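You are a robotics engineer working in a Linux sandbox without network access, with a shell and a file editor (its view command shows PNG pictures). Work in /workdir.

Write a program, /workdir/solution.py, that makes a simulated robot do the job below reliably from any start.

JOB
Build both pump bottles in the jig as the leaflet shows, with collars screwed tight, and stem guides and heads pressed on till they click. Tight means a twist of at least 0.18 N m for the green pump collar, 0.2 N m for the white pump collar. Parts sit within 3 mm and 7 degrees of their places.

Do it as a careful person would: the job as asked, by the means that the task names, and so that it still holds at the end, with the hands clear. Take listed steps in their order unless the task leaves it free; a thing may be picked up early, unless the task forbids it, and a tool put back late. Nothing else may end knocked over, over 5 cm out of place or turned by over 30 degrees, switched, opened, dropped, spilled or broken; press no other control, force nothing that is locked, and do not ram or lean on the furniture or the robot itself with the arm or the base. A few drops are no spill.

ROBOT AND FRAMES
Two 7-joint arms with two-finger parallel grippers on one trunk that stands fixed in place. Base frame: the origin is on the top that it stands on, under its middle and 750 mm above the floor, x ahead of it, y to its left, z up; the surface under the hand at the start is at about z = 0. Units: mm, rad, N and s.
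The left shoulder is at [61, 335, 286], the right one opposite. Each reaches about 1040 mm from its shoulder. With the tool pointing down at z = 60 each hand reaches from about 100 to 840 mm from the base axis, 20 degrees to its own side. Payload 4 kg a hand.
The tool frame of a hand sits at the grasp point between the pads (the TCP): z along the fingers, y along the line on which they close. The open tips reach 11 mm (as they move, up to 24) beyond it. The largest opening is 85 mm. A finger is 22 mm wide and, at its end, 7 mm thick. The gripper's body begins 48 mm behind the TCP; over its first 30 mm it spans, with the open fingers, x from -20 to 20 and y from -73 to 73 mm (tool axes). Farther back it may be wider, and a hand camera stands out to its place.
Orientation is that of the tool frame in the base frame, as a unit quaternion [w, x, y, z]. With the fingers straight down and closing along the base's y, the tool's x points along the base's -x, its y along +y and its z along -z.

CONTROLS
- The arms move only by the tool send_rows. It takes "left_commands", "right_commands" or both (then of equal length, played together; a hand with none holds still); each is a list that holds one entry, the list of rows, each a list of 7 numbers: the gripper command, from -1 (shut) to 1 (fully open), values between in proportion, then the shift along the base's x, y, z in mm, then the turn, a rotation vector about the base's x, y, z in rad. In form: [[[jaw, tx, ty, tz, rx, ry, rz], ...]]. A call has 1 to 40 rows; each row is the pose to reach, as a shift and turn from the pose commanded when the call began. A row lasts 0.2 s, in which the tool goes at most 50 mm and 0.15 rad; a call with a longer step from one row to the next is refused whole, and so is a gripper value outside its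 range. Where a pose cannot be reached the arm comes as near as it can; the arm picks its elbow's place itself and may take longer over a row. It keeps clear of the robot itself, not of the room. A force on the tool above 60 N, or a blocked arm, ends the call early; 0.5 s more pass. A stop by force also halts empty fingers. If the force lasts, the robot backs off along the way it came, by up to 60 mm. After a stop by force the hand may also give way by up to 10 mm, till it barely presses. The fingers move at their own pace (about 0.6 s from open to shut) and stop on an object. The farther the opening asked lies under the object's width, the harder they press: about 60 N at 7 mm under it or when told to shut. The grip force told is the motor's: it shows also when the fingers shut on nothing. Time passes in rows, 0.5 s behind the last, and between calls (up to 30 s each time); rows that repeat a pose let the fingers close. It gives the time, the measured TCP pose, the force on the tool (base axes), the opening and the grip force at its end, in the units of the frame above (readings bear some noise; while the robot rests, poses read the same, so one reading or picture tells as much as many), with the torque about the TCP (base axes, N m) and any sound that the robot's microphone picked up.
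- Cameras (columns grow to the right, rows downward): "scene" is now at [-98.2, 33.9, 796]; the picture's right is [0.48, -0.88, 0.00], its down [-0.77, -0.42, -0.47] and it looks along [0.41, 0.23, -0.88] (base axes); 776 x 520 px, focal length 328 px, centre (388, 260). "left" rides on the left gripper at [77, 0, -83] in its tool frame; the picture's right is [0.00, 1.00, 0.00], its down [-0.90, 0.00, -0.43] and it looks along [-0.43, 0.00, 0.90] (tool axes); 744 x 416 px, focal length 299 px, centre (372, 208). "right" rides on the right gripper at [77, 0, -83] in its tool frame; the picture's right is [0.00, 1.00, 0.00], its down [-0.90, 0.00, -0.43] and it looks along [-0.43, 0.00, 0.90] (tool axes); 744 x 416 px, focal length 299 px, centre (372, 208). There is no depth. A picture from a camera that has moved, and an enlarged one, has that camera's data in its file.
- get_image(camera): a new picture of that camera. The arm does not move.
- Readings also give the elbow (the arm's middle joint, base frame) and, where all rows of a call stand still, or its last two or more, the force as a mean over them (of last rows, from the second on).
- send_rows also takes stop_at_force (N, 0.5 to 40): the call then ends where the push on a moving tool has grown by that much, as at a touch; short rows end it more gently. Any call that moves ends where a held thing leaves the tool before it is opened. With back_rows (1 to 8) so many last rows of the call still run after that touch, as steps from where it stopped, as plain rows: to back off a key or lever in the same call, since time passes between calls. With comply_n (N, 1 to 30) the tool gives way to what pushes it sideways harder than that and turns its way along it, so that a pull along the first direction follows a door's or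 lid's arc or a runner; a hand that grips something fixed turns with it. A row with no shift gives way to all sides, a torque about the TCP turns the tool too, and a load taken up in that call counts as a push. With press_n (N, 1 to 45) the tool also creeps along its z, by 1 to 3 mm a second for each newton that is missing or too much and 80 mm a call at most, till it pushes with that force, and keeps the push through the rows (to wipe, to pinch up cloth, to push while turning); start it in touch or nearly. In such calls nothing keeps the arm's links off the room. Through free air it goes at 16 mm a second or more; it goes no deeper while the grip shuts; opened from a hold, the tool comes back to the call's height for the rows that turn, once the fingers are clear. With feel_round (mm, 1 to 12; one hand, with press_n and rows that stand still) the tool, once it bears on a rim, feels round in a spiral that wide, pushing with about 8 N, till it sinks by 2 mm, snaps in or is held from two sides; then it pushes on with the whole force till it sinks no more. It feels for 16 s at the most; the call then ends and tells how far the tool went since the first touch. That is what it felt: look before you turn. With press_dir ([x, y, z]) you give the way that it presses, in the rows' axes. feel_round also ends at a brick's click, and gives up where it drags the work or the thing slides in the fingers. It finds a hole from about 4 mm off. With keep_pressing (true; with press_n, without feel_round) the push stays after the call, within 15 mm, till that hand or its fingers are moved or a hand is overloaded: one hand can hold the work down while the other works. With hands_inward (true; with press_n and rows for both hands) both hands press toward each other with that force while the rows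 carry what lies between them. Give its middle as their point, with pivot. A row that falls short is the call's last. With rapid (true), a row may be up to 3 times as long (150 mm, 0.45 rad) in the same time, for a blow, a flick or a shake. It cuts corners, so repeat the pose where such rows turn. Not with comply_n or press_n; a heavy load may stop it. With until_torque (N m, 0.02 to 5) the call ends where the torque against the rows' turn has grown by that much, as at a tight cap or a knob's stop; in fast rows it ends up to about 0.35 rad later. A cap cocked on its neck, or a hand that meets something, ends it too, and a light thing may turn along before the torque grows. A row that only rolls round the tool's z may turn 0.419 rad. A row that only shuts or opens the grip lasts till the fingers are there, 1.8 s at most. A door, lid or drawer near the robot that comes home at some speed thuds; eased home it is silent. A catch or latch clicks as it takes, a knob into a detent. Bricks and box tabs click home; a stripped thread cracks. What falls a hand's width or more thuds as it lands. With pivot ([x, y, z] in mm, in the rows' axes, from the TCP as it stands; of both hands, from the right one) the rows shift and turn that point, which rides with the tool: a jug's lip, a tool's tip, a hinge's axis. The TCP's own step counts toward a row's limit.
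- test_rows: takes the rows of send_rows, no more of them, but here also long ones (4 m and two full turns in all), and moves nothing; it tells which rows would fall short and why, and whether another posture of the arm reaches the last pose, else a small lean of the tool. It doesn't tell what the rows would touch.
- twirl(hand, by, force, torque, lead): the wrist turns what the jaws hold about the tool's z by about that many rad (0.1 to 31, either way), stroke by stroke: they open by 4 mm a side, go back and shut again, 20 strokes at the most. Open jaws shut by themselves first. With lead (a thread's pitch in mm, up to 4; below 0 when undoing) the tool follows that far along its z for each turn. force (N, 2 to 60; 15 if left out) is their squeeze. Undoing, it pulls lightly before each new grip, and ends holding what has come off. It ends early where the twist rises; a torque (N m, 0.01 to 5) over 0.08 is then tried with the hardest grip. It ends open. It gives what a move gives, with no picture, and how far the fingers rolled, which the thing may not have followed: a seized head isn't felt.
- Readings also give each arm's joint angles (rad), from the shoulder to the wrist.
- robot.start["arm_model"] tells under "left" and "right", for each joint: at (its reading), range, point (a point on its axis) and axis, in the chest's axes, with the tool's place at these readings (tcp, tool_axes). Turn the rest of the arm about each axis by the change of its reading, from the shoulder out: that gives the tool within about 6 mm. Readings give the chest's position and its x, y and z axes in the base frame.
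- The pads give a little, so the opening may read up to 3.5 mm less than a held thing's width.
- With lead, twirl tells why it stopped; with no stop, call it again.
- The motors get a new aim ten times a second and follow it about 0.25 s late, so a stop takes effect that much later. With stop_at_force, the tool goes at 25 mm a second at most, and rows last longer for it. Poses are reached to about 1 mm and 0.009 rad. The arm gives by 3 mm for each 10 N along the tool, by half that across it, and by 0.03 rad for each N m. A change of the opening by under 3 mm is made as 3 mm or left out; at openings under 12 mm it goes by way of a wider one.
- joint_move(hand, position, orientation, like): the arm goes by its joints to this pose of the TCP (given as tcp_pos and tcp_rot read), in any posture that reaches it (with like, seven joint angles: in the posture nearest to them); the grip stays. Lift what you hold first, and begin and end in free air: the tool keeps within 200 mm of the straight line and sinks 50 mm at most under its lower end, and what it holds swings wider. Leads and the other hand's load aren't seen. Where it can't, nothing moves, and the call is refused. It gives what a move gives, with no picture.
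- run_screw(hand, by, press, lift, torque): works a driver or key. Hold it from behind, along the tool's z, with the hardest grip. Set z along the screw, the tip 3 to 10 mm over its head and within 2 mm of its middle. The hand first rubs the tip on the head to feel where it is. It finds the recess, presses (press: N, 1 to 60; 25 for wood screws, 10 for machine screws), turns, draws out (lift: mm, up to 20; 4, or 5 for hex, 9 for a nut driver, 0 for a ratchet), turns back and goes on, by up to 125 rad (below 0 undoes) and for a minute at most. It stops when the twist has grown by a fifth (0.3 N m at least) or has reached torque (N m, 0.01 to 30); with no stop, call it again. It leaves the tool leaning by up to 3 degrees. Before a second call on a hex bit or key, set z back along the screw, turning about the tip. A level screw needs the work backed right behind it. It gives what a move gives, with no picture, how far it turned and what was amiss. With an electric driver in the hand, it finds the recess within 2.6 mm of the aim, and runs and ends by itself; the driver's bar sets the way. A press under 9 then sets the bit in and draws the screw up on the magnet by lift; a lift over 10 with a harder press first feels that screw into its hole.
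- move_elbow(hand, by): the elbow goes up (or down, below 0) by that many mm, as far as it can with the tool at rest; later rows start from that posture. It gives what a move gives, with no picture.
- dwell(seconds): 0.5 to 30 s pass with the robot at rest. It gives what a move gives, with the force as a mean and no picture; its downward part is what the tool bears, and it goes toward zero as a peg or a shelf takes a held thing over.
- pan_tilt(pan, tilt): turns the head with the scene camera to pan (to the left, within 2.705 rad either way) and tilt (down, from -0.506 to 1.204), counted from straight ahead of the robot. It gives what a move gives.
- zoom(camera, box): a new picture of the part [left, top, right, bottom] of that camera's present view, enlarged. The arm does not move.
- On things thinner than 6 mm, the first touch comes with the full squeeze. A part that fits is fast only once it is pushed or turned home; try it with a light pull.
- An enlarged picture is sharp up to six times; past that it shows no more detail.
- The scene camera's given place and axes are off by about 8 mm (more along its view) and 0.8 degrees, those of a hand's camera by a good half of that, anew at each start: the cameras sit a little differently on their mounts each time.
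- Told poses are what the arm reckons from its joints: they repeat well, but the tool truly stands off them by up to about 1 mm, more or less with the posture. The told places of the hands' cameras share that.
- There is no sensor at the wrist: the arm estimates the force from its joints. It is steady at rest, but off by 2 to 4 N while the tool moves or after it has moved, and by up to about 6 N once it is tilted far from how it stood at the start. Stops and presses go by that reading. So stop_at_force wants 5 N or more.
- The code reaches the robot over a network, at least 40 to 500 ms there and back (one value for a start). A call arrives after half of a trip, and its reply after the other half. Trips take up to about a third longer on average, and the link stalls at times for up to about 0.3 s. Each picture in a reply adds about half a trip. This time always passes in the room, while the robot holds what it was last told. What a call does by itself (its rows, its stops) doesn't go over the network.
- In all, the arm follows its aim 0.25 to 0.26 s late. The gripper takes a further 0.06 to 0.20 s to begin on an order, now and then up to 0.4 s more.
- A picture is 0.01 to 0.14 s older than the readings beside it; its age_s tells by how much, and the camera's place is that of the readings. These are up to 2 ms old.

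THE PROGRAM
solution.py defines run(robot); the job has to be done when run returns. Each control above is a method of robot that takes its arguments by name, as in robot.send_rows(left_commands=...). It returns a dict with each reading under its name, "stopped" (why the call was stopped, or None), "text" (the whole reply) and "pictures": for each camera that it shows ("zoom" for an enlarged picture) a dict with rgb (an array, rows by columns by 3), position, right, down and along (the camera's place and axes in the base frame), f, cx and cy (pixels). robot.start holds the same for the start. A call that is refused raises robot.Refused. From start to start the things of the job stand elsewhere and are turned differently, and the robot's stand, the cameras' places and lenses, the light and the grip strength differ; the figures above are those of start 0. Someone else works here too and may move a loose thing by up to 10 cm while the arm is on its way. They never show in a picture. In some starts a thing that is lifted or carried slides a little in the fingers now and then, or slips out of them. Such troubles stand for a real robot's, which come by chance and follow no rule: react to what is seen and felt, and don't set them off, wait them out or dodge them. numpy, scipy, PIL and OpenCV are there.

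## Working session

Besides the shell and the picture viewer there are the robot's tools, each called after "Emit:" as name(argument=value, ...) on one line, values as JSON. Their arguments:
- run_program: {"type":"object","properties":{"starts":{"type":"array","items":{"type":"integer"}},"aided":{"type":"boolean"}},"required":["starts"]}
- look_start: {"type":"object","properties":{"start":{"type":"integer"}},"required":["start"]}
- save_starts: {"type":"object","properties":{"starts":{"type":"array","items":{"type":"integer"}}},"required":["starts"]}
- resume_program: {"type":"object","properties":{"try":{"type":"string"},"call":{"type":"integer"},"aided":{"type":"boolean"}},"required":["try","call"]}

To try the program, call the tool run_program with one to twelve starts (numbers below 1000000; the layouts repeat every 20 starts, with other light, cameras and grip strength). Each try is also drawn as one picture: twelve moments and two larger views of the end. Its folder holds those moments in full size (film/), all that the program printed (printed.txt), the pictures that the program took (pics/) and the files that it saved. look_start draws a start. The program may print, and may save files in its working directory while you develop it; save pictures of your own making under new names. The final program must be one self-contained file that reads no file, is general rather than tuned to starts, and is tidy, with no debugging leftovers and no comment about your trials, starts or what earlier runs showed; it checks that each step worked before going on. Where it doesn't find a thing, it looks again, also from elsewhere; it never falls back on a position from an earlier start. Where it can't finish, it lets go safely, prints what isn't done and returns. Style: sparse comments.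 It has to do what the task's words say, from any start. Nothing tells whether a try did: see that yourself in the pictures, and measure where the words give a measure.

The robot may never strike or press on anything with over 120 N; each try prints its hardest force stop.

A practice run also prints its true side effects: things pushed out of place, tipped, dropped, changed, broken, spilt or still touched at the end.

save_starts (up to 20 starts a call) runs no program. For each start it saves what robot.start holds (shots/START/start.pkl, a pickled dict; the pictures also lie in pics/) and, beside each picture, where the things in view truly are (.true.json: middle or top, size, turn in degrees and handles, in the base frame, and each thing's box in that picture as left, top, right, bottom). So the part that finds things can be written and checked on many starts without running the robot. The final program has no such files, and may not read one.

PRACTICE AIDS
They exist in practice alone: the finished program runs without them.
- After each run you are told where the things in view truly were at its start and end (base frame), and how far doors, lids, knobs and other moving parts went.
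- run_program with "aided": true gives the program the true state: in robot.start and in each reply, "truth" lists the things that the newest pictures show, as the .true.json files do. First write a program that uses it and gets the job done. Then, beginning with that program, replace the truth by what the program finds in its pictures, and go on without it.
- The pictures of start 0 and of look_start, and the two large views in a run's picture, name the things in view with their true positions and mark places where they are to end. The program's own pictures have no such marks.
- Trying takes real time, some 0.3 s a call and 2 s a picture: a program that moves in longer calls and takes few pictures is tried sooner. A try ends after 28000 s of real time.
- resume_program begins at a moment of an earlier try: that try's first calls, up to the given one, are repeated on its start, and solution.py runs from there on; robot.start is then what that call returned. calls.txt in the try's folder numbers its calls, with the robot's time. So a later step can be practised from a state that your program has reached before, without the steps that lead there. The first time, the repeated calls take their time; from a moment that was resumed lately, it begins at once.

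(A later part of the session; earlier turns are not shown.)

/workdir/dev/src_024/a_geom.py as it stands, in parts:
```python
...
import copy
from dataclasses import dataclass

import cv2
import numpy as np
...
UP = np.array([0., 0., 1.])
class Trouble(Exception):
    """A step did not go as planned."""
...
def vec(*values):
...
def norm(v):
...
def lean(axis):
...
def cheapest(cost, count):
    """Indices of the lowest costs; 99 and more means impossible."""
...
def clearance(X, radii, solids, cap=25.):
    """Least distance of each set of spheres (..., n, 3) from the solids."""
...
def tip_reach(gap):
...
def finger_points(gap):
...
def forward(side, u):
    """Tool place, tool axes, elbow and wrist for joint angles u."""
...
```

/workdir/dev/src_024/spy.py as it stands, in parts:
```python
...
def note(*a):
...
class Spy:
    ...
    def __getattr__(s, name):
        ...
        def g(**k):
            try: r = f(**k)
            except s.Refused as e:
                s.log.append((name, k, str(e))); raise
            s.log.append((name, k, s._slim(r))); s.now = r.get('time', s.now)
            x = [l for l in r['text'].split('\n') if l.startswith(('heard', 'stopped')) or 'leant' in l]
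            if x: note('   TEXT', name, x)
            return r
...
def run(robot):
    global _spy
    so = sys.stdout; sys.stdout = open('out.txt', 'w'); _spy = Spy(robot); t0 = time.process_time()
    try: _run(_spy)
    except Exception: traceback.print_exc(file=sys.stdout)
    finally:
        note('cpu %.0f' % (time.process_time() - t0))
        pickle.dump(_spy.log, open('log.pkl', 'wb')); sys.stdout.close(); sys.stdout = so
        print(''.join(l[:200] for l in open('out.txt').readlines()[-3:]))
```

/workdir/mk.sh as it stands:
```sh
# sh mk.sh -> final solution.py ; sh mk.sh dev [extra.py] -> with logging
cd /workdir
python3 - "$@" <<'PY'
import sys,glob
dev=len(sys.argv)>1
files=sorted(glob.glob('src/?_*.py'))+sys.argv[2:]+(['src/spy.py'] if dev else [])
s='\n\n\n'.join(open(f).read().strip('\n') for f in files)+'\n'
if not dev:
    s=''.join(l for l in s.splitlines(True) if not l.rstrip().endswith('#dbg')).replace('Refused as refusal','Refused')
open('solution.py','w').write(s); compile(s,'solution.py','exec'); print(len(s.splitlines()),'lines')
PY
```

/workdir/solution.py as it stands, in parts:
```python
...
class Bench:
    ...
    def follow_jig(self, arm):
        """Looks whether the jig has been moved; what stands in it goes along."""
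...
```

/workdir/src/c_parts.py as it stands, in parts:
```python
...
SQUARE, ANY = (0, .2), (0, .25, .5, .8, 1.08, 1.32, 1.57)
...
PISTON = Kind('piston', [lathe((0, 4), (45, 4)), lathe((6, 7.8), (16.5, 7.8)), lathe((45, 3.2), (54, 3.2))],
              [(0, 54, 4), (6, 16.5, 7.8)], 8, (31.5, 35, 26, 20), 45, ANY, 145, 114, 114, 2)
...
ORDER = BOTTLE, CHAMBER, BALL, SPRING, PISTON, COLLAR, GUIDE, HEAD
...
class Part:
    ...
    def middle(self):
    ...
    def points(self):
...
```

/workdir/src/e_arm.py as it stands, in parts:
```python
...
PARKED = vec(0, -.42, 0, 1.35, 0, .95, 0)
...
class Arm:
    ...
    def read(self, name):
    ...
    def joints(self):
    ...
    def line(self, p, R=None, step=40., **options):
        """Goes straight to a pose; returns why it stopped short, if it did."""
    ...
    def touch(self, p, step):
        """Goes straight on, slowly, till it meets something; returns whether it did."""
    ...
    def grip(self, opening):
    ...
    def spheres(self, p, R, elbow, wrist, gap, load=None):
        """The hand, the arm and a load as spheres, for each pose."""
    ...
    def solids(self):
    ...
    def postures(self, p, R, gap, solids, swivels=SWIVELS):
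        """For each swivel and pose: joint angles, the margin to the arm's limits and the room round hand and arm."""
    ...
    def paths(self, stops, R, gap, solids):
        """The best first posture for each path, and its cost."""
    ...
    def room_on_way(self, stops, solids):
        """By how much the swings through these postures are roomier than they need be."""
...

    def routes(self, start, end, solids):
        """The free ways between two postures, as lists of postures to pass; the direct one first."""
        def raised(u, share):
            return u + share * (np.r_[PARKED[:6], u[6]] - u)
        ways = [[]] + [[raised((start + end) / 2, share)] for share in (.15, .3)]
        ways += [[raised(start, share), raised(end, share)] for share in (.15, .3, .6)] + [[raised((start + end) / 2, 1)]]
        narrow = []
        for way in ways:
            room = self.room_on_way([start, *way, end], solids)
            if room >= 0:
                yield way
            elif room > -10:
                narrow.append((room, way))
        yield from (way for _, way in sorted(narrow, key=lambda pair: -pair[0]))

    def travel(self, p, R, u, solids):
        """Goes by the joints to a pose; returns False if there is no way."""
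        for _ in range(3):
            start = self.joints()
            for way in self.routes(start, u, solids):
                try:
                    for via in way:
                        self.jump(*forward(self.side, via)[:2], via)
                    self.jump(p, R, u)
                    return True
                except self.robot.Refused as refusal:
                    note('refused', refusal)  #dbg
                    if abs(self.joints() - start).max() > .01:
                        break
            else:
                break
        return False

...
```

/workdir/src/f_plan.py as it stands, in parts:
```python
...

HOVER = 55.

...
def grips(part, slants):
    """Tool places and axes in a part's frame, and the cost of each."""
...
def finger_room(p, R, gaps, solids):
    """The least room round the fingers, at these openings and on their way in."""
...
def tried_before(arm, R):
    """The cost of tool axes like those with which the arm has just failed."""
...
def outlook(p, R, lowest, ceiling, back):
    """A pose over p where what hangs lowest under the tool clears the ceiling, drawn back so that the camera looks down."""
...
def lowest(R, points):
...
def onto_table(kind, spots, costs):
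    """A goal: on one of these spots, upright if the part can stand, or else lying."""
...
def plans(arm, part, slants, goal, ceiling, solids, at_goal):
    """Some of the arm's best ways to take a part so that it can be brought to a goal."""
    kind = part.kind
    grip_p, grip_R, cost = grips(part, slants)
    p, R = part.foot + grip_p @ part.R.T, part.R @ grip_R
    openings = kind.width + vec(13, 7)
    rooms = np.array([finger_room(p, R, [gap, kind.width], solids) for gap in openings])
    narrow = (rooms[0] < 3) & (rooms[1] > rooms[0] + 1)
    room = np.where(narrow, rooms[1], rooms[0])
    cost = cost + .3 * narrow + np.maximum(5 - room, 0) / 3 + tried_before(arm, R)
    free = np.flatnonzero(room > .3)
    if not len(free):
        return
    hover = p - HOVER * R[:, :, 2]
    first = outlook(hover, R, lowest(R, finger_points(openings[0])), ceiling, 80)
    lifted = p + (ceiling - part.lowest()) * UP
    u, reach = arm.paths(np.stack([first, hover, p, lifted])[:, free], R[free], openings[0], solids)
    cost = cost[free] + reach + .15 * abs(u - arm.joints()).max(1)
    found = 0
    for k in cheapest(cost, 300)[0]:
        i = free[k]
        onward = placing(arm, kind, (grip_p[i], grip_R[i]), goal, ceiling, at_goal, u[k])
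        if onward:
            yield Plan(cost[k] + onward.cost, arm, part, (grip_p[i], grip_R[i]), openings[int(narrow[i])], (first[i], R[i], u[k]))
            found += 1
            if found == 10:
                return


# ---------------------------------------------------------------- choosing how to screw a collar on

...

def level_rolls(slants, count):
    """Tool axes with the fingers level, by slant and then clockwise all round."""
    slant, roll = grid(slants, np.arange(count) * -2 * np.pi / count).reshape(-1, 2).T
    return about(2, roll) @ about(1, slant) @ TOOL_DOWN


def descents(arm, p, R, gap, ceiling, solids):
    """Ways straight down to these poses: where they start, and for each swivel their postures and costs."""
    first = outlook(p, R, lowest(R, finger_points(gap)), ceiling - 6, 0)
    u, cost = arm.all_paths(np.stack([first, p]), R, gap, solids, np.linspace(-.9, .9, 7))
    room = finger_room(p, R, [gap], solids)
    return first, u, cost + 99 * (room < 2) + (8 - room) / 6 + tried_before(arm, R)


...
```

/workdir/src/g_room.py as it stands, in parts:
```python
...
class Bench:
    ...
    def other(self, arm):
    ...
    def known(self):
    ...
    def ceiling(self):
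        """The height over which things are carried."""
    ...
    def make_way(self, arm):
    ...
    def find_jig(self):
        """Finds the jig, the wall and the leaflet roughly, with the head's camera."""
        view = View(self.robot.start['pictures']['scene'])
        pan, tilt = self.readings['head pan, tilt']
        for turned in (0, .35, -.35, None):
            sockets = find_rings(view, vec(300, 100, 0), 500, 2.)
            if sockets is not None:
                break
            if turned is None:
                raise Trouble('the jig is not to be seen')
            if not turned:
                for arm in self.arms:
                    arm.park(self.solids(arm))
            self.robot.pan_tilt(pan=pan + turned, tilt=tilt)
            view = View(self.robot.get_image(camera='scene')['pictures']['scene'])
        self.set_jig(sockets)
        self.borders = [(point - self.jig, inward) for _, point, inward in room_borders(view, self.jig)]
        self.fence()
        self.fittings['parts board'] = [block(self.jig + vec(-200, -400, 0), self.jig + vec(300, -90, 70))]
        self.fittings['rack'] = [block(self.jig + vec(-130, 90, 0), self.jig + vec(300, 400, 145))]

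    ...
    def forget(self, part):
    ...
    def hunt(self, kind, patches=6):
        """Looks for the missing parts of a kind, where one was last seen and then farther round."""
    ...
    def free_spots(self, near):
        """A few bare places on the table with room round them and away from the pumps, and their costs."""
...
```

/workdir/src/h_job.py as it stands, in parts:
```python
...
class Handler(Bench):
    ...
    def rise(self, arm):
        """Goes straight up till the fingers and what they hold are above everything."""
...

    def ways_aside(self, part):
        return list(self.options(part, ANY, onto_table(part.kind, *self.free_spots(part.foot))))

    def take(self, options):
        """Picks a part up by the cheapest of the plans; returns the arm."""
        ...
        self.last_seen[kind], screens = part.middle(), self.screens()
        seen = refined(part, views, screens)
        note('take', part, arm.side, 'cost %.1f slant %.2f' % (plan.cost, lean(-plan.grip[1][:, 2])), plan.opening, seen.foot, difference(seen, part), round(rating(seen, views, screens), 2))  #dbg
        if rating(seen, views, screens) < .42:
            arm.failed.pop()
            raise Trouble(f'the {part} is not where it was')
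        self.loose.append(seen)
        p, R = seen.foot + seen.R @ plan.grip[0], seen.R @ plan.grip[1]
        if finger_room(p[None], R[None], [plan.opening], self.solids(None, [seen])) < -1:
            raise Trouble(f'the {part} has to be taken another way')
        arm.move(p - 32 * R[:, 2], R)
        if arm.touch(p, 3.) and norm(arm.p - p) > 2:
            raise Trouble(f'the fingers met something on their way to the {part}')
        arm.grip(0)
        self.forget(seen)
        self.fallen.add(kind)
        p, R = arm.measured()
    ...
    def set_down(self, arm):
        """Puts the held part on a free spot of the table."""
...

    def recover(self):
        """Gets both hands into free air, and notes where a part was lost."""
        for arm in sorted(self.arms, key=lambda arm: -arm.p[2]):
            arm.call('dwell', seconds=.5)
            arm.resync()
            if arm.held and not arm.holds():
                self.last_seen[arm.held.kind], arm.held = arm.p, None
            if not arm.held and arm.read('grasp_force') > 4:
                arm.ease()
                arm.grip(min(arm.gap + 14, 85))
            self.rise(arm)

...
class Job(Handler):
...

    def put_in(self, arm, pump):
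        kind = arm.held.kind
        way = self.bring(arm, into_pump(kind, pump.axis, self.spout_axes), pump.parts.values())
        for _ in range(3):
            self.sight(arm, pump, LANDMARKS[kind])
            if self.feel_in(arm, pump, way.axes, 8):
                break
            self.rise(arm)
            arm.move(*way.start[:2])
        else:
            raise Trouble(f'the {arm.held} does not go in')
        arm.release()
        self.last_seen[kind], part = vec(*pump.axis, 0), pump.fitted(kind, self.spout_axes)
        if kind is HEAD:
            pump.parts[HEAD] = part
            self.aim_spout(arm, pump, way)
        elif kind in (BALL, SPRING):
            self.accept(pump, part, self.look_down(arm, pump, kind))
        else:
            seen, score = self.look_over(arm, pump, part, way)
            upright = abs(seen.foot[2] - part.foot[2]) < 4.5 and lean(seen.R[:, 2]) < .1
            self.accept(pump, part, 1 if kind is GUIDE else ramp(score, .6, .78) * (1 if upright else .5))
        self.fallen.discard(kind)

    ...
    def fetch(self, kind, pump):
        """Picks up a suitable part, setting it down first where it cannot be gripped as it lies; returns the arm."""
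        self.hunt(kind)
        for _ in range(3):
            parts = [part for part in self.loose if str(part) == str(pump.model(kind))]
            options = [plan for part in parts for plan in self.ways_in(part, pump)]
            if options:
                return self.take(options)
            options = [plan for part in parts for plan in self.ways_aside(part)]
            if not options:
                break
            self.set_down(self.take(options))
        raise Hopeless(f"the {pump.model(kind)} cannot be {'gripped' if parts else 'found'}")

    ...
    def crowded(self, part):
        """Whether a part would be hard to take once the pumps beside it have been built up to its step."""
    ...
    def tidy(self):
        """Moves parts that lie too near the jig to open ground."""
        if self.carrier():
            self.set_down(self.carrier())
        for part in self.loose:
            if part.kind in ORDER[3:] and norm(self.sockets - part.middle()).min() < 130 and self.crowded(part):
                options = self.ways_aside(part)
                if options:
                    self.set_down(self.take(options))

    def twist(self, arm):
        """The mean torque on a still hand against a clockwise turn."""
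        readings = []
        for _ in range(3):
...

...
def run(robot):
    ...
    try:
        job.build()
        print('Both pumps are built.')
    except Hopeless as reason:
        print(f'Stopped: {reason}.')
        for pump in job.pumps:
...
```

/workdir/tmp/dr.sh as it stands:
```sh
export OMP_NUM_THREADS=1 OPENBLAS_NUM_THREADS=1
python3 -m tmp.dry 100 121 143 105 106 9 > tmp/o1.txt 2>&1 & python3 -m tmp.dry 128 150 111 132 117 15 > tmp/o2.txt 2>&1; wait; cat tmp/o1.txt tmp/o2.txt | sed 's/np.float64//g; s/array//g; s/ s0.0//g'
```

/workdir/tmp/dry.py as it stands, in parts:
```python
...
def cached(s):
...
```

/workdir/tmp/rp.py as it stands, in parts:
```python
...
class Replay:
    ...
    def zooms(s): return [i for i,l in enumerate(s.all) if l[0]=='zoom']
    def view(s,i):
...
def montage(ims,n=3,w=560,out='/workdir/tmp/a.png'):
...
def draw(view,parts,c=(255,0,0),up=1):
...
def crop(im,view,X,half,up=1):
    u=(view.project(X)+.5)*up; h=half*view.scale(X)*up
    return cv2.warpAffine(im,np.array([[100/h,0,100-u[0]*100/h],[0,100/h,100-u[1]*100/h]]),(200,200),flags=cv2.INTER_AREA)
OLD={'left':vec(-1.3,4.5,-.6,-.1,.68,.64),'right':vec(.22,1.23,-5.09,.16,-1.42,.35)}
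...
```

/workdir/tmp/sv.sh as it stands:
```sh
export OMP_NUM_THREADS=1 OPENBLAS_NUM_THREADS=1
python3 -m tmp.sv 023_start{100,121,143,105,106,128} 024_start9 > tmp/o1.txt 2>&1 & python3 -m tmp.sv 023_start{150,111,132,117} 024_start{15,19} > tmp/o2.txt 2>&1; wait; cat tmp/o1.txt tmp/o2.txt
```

```bash
cd /workdir; cat > tmp/t4.py <<'E'
from tmp.dry import *
m.note=lambda *a:None
for s in (100,105,132):
    j=cached(s); j.__class__=DJ; j.o=[]
    go=j.go
    def go2(arm,p,R,u):
        try: go(arm,p,R,u)
        except Trouble:
            U=arm.joints()+np.linspace(0,1,25)[:,None]*(u-arm.joints())
            P,RR,e,w=forward(arm.side,U); X,r=arm.spheres(P,RR,e,w,arm.gap,arm.held)
            for name,g in list(j.fittings.items())+[('fixed',j.fixed),('other',j.other(arm).solids())]+[(str(p),p.solids()) for p in j.known()]:
                c=clearance(X[:,:,None],r[:,None],g)
                if c.min()<14: print(s,'   ',name,c.min().round(),np.unravel_index(c.argmin(),c.shape),c.shape,c.min(1)[[0,-1]])
            raise
    j.go=go2
    try:
        for kind in ORDER[:2]:
            for pump in j.pumps: j.put_in(j.fetch(kind,pump),pump)
    except Trouble: pass
j=cached(150); b=j.fittings['parts board'][0]; print(b.centre,b.R[:,0])
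p=[p for p in j.loose if p.kind is PISTON and lean(p.R[:,2])>1][0]
r=Replay('023_start150'); z=r.zooms(); V=[r.view(i) for i in z[4:8]]
montage([crop(draw(v,[p],up=3),v,p.middle(),60,3) for v in V],4,280)
E
sed -i 's/\[\[100\/h,0,100-u\[0\]\*100\/h\],\[0,100\/h,100-u\[1\]\*100\/h\]\]),(200,200)/[[150\/h,0,150-u[0]*150\/h],[0,150\/h,150-u[1]*150\/h]]),(300,300)/' tmp/rp.py; python3 -m tmp.t4
```

```text
100     blue bottle -6.0 (np.int64(10), np.int64(19)) (25, 35) [25. 25.]
105     blue bottle -4.0 (np.int64(9), np.int64(19)) (25, 35) [25. 25.]
132     leaflet 1.0 (np.int64(20), np.int64(9)) (25, 26) [25. 25.]
[352.61 109.46   0.  ] [1. 0. 0.]
```

View /workdir/tmp/a.png

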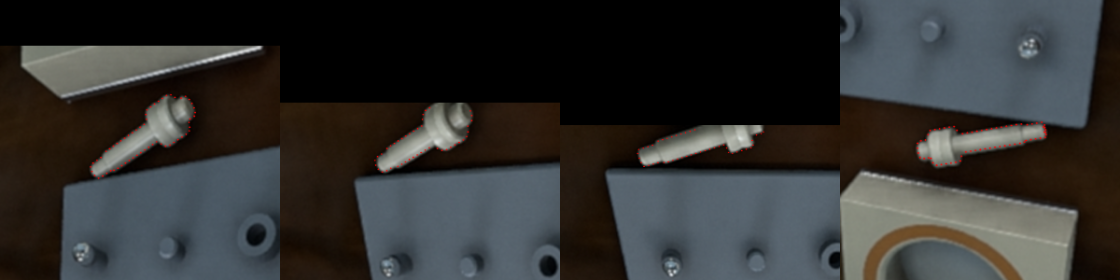

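```bash
cd /workdir; python3 - <<'E'
p='src/f_plan.py'; s=open(p).read()
s=s.replace('''    openings = kind.width + vec(13, 7)
    rooms = np.array([finger_room(p, R, [gap, kind.width], solids) for gap in openings])
    narrow = (rooms[0] < 3) & (rooms[1] > rooms[0] + 1)
    room = np.where(narrow, rooms[1], rooms[0])
    cost = cost + .3 * narrow + np.maximum(5 - room, 0) / 3 + tried_before(arm, R)
    free = np.flatnonzero(room > .3)
''','''    openings = kind.width + vec(13, 7, 4.2)
    room = np.array([finger_room(p, R, [gap, kind.width], solids) for gap in openings])
    squeeze = vec(0, .4, 1.5)[:, None] + np.maximum(5 - room, 0) / 3 + 3 * np.maximum(.5 - room, 0)
    cost, narrow = cost + squeeze.min(0) + tried_before(arm, R), squeeze.argmin(0)
    free = np.flatnonzero(room.max(0) > -.6)
''')
s=s.replace("openings[int(narrow[i])]","openings[narrow[i]]")
open(p,'w').write(s)
p='src/h_job.py'; s=open(p).read()
s=s.replace("self.solids(None, [seen])) < -1:","self.solids(None, [seen])) < -1.5:")
open(p,'w').write(s)
p='src/e_arm.py'; s=open(p).read()
a=s.index("    def routes("); b=s.index("    def travel(")
s=s[:a]+'''    def routes(self, start, end, solids):
        """The free ways between two postures, as lists of postures to pass; the direct one first."""
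        def toward_park(u, share):
            return u + share * (np.r_[PARKED[:6], u[6]] - u)
        middle = (start + end) / 2
        detours = np.random.default_rng(0).normal(size=(150, 7)) * np.outer(np.linspace(.05, .5, 150), [1, 1, 0, 1, 0, 1, 0])
        ways = [[]] + [[u] for u in middle + detours if .4 < u[3] < 2.4 and abs(u[5]) < 1.9]
        ways += [[toward_park(start, share), toward_park(end, share)] for share in (.15, .3, .6)] + [[toward_park(middle, 1)]]
        narrow = []
        for way in ways:
            room = self.room_on_way([start, *way, end], solids)
            if room >= 0:
                yield way
            elif room > -10:
                narrow.append((room, way))
        yield from (way for _, way in sorted(narrow, key=lambda pair: -pair[0]))

'''+s[b:]
s=s.replace("            for way in self.routes(start, u, solids):","            for way in islice(self.routes(start, u, solids), 12):")
open(p,'w').write(s)
p='src/a_geom.py'; s=open(p).read()
s=s.replace("from dataclasses import dataclass\n","from dataclasses import dataclass\nfrom itertools import islice\n")
open(p,'w').write(s)
E
bash tmp/dr.sh | grep "^100\|^105\|^132\|^150\|!!"
```

```text
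100 tidied 6 | boR 2.4 s0.3 | boR 2.0 s0.8 | chR 2.0 s0.5 | chR 2.7 s0.8 | baR 2.7 | baR 2.0 | spL 3.6 s0.3 | spR 0.8 | piL 2.5 s0.5 | piR 0.8 | coR 8.2 | coR 0.3 | guR 3.1 s0.2 | guR 2.3 s0.2 | heR 2.7 s0.2 | heR 0.3 58
105 tidied 5 | boR 2.4 s0.8 | boR 1.3 s0.5 | chR 1.5 s0.3 | chL 1.4 | baL 2.0 | baL 2.1 | spL 0.3 | spL 0.3 | piL 0.3 | piL 0.1 | coL 0.9 | coL 0.5 | guL 1.1 | guL 1.0 | heL 0.9 | heL 0.5 52
150 tidied 8 | boL 1.1 | boL 0.5 | chL 1.1 | chL 1.0 | baL 2.7 | baR 2.6 | spR 0.8 s0.3 | spL 4.3 s1.1 | piL 0.3 | !!the piston cannot be gripped 39
132 tidied 8 | boR 2.4 s0.5 | boL 1.8 s0.3 | chL 2.3 s0.3 | chL 3.0 | baR 3.3 | baR 2.0 | spL 3.2 s0.3 | spL 6.0 s1.1 | piL 2.0 s0.5 | piR 0.8 | coR 7.3 | coR 0.3 | guL 6.5 s0.2 | guR 1.6 | heR 5.1 s0.2 | heR 1.6 ASIDE[378. -70.] | heR 0.9 s0.2 54
```

```bash
cd /workdir; cat > tmp/t4.py <<'E'
from tmp.dry import *
m.note=lambda *a:None
j=cached(150)
p=[p for p in j.loose if p.kind is PISTON and lean(p.R[:,2])>1][0]
gp,gR,c=grips(p,ANY); P,R=p.foot+gp@p.R.T,p.R@gR; S=j.solids(None,[p]); room=finger_room(P,R,[12.2,8],S)
for i in np.argsort(-room)[:12]:
    hover=P[i]-55*R[i][:,2]; o=[]
    for a in j.arms:
        u,mg,rm=a.postures(np.array([P[i],hover]),np.array([R[i]]*2),21,S); o.append((mg.min(1).round(),rm.min(1).round()))
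    print(room[i].round(1),'slant',lean(-gR[i][:,2]).round(2),R[i][:,2],gp[i],c[i].round(1),o)
print(j.free_spots(p.foot))
E
python3 -m tmp.t4 | sed 's/array//g'
```

```text
-0.7 slant 1.57 [ 0.2  -0.21 -0.96] [17.96 14.   37.02] 4.4 [(([-85., -85., -85.]), ([-1., -1., -1.])), (([74., 61., 65.]), ([-10., -10., -41.]))]
-0.7 slant 1.57 [ 0.2  -0.21 -0.96] [17.96 14.   37.02] 4.4 [(([-85., -85., -85.]), ([-1., -1., -1.])), (([74., 61., 75.]), ([-10., -10., -41.]))]
-1.1 slant 1.57 [ 0.2  -0.21 -0.96] [16.78 13.07 31.02] 4.0 [(([-81., -81., -81.]), ([-1., -1., -1.])), (([74., 61., 74.]), ([-10., -10., -37.]))]
-1.1 slant 1.57 [ 0.2  -0.21 -0.96] [16.78 13.07 31.02] 4.0 [(([-81., -81., -81.]), ([-1., -1., -1.])), (([74., 61., 64.]), ([-10., -10., -37.]))]
-1.2 slant 1.32 [ 0.43 -0.14 -0.89] [17.4  13.56 35.59] 3.2 [(([-124., -124., -124.]), ([-1., -1., -1.])), (([75., 67., 65.]), ([ -12.,  -12., -101.]))]
-1.2 slant 1.32 [ 0.43 -0.14 -0.89] [17.4  13.56 35.59] 3.2 [(([-124., -124., -124.]), ([-1., -1., -1.])), (([75., 67., 65.]), ([ -12.,  -12., -101.]))]
-1.2 slant 1.57 [ 0.2  -0.21 -0.96] [17.96 14.   31.02] 4.7 [(([-81., -81., -81.]), ([-1., -1., -1.])), (([73., 60., 74.]), ([ -9.,  -9., -37.]))]
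-1.2 slant 1.57 [ 0.2  -0.21 -0.96] [17.96 14.   31.02] 4.7 [(([-81., -81., -81.]), ([-1., -1., -1.])), (([73., 60., 64.]), ([ -9.,  -9., -37.]))]
-1.4 slant 1.57 [ 0.2  -0.21 -0.96] [17.96 14.   42.52] 3.8 [(([-89., -89., -89.]), ([-1., -1., -1.])), (([75., 61., 65.]), ([-11., -11., -45.]))]
-1.4 slant 1.57 [ 0.2  -0.21 -0.96] [17.96 14.   42.52] 3.8 [(([-89., -89., -89.]), ([-1., -1., -1.])), (([75., 61., 75.]), ([-11., -11., -45.]))]
-1.9 slant 1.57 [ 0.2  -0.21 -0.96] [17.96 14.   46.02] 4.3 [(([-91., -91., -91.]), ([-1., -1., -1.])), (([75., 62., 66.]), ([-11., -11., -47.]))]
-1.9 slant 1.57 [ 0.2  -0.21 -0.96] [17.96 14.   46.02] 4.3 [(([-91., -91., -91.]), ([-1., -1., -1.])), (([75., 62., 76.]), ([-11., -11., -47.]))]
(([[438.11, 279.96,   0.  ],
       [198.11, -20.04,   0.  ],
       [358.11, -40.04,   0.  ],
       [458.11, 359.96,   0.  ]]), ([1.11, 1.56, 1.74, 1.93]))
```

```bash
cd /workdir; cat > tmp/t4.py <<'E'
from tmp.dry import *
m.note=lambda *a:None
j=cached(150)
p=[p for p in j.loose if p.kind is PISTON and lean(p.R[:,2])>1][0]
gp,gR,c=grips(p,ANY); P,R=p.foot+gp@p.R.T,p.R@gR; S=j.solids(None,[p]); room=finger_room(P,R,[12.2,8],S)
k=(abs(R[:,2,1])<.1)&(R[:,2,1]*0+R[:,1,1]>0)
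for i in [i for i in np.argsort(-room) if k[i]][:8]:
    hover=P[i]-55*R[i][:,2]; o=[]
    u,mg,rm=j.right.postures(np.array([P[i],hover]),np.array([R[i]]*2),12,S); o.append((mg.min(1).round(),rm.min(1).round()))
    print(room[i].round(1),'slant',lean(-gR[i][:,2]).round(2),R[i][:,2],gp[i],c[i].round(1),o,[finger_room(P[i:i+1],R[i:i+1],[12.2,8],g)[0].round(1) for g in (j.fixed,j.fittings['jig'],j.fittings['parts board'],j.fittings['pegs'])])
E
python3 -m tmp.t4 | sed 's/array//g; s/np.float64//g'
```

```text
-2.4 slant 1.57 [ 0.13  0.04 -0.99] [20.97  8.87 31.02] 4.6 [(([47., 65., 32.]), ([  0.,   0., -39.]))] [(3.6), (4.2), (-2.4), (8.0)]
-2.5 slant 1.08 [ 0.56  0.16 -0.81] [17.28  7.31 39.37] 3.0 [(([42., 82., 10.]), ([-25.,  -6., -92.]))] [(-0.5), (4.8), (-2.5), (8.0)]
-2.5 slant 1.08 [ 0.56  0.16 -0.81] [18.5   7.82 39.37] 3.0 [(([43., 82., 10.]), ([-25.,  -5., -92.]))] [(0.8), (4.9), (-2.5), (8.0)]
-2.8 slant 1.57 [ 0.13  0.04 -0.99] [19.59  8.29 31.02] 3.8 [(([47., 64., 32.]), ([ -1.,  -1., -39.]))] [(2.2), (4.1), (-2.8), (8.0)]
-3.1 slant 1.32 [ 0.36  0.11 -0.93] [17.19  7.27 35.59] 3.2 [(([33., 65., 23.]), ([ -5.,  -5., -86.]))] [(-1.3), (4.4), (-3.1), (8.0)]
-3.1 slant 1.32 [ 0.36  0.11 -0.93] [18.98  8.03 35.59] 3.2 [(([34., 66., 24.]), ([ -3.,  -3., -86.]))] [(0.6), (4.5), (-3.1), (8.0)]
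-3.2 slant 1.32 [ 0.36  0.11 -0.93] [20.31  8.59 35.59] 3.2 [(([34., 66., 24.]), ([ -2.,  -2., -86.]))] [(2.1), (4.5), (-3.2), (8.0)]
-3.2 slant 1.57 [ 0.13  0.04 -0.99] [20.97  8.87 37.02] 4.3 [(([47., 64., 32.]), ([  0.,   0., -43.]))] [(2.8), (5.8), (-3.2), (8.0)]
```

```bash
cd /workdir; python3 - <<'E'
p='src/f_plan.py'; s=open(p).read()
lr=s[s.index("def level_rolls("):s.index("def descents(")]
s=s.replace(lr,"")
s=s.replace("# ---------------------------------------------------------------- choosing how to screw",lr+'''def shoves(arm, part, ceiling, solids):
    """The arm's best way, if any, to push a part into the open with the back of a finger."""
    R = level_rolls([0, -.4, .4, -.8, .8], 24)
    way, X = R[:, :, 1], part.points()
    p = part.middle() + (((X - part.middle()) @ way.T).min(0) - 19)[:, None] * way - tip_reach(0) * R[:, :, 2]
    p[:, 2] = part.lowest() + 2 - lowest(R, finger_points(0))
    steps = np.linspace(0, SHOVE, 12)[:, None, None] * way
    room = np.min([finger_room(p + step, R, [0], solids) for step in steps], 0)
    lane = clearance(X[::8] + steps[:, :, None] + UP, 0, solids).min(0)
    open_ground = clearance(X[::8] + steps[-1, :, None], 0, solids[1:], 40.)
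    first = outlook(p, R, lowest(R, finger_points(0)), ceiling, 0)
    u, cost = arm.paths(np.stack([first, p, p + steps[-1]]), R, 0, solids)
    cost += 2 * lean(-R[:, :, 2]) + (40 - open_ground) / 10 + 99 * ((room < 1) | (lane < -1.5)) + tried_before(arm, R)
    for j in cheapest(cost, 1)[0]:
        yield cost[j], arm, part, (first[j], R[j], u[j]), p[j]


# ---------------------------------------------------------------- choosing how to screw''')
s=s.replace("HOVER = 55.","HOVER, SHOVE = 55., 95.")
open(p,'w').write(s)
p='src/h_job.py'; s=open(p).read()
s=s.replace('''    def ways_aside(self, part):
        return list(self.options(part, ANY, onto_table(part.kind, *self.free_spots(part.foot))))

''','')
s=s.replace('''    def recover(self):''','''    def shove(self, options):
        """Pushes a part along the table by the cheapest of the plans, and looks where it has gone."""
        cost, arm, part, start, p = min(options, key=lambda option: option[0])
        note('shove', part, cost, arm.side, start[1][:, 1:].T)  #dbg
        self.make_way(arm)
        arm.failed.append(start[1])
        arm.grip(0)
        self.go(arm, *start)
        way = start[1][:, 1]
        if arm.touch(p, 5.) and norm(arm.p - p) > 3:
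            raise Trouble(f'the fingers met something on their way to the {part}')
        arm.touch(arm.p + SHOVE * way, 5.)
        self.forget(part)
        self.last_seen[part.kind] = part.middle() + arm.p - p
        self.fallen.add(part.kind)
        arm.line(arm.p - 8 * way)
        self.rise(arm)
        self.hunt(part.kind)

    def rearrange(self, parts):
        """Moves one of the parts to open ground, pushing it if it cannot be gripped; returns whether there was a way."""
        options = [plan for part in parts for plan in self.options(part, ANY, onto_table(part.kind, *self.free_spots(part.foot)))]
        if options:
            self.set_down(self.take(options))
            return True
        options = [option for part in parts for arm in self.arms for option in shoves(arm, part, self.ceiling(), self.solids(None, [part]))]
        if options:
            self.shove(options)
        return bool(options)

    def recover(self):''')
s=s.replace('''            options = [plan for part in parts for plan in self.ways_aside(part)]
            if not options:
                break
            self.set_down(self.take(options))
''','''            if not self.rearrange(parts):
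                break
''')
s=s.replace("        for _ in range(3):\n            parts = [part","        for _ in range(4):\n            parts = [part")
a=s.index("        for part in self.loose:\n            if part.kind in ORDER[3:]"); b=s.index("    def twist(")
s=s[:a]+'''        for kind in ORDER[3:]:
            for _ in range(3):
                near = [part for part in self.loose if part.kind is kind and norm(self.sockets - part.middle()).min() < 130]
                if not self.rearrange([part for part in near if self.crowded(part)]):
                    break

'''+s[b:]
open(p,'w').write(s)
p='tmp/dry.py'; s=open(p).read()
s=s.replace("    def put_in(","""    def shove(j,options):
        cost,a,part,start,p=min(options,key=lambda o:o[0]); j.make_way(a); j.go(a,*start); part.foot=part.foot+(SHOVE-5)*start[1][:,1]; j.o.append(f'SHOVE{a.side[0]} {cost:.1f} {start[1][:,1:].T.ravel()}')
    def put_in(""")
open(p,'w').write(s)
E
python3 -m tmp.dry 150
```

```text
150 SHOVEr 3.8 [-1. -0.  0.  0.  0. -1.] | tidied 16 | boL 1.1 s0.0 | boL 0.5 s0.0 | chL 1.1 s0.0 | chL 1.0 s0.0 | baL 2.7 s0.0 | baR 2.7 s0.0 | spR 0.9 s0.3 | spL 4.3 s1.1 | piL 0.3 s0.0 | piR 5.6 s1.3 | coL 1.1 s0.0 | coL 1.1 s0.0 ASIDE[238. -40.] | coL 0.3 s0.0 | guL 1.1 s0.0 | guL 1.8 s0.3 ASIDE[338. -40.] | guL 1.1 s0.0 | heL 0.7 s0.0 | heL 2.7 s0.0 51
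```

```bash
cd /workdir; python3 - <<'E'
p='src/h_job.py'; s=open(p).read()
s=s.replace("        print('Both pumps are built.')\n","        print('Both pumps are built.')\n        job.follow_jig(job.left)  #dbg\n")
open(p,'w').write(s)
p='src/spy.py'; s=open(p).read()
s=s.replace("if l.startswith(('heard', 'stopped')) or 'leant' in l]","if l.startswith('heard') or l.startswith('stopped') and 'amount asked' not in l and 'touch' not in l or 'leant' in l]")
s=s.replace("readlines()[-3:]","readlines()[-2:]")
open(p,'w').write(s)
E
grep -h "TEXT" runs/024_*/out.txt | sed 's/^[^T]*//; s/[0-9]\+/N/g' | sort | uniq -c | sort -rn | cut -c1-260; sh mk.sh dev; python3 -m pyflakes solution.py 2>/dev/null | head
```

```text
     38 TEXT send_rows ["stopped in row N (left hand): the force on the tool changed by as much as was asked; the commanded pose now lies on the row's line, as far along as the tool got"]
     10 TEXT send_rows ['stopped in row N (right hand): the torque grew by the amount asked; the commanded pose is now the measured one']
      4 TEXT send_rows ['heard: snap']
      2 TEXT send_rows ["stopped in row N (right hand): the force on the tool changed by as much as was asked; the commanded pose now lies on the row's line, as far along as the tool got"]
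      1 TEXT send_rows ['stopped in row N (right hand): the held thing left the tool; the commanded pose is now the measured one']
2014 lines
```

```bash
cd /workdir; sed -i "s/'amount asked' not in l and 'touch' not in l/'asked' not in l/" src/spy.py; sh mk.sh dev
```

```text
2014 lines
```

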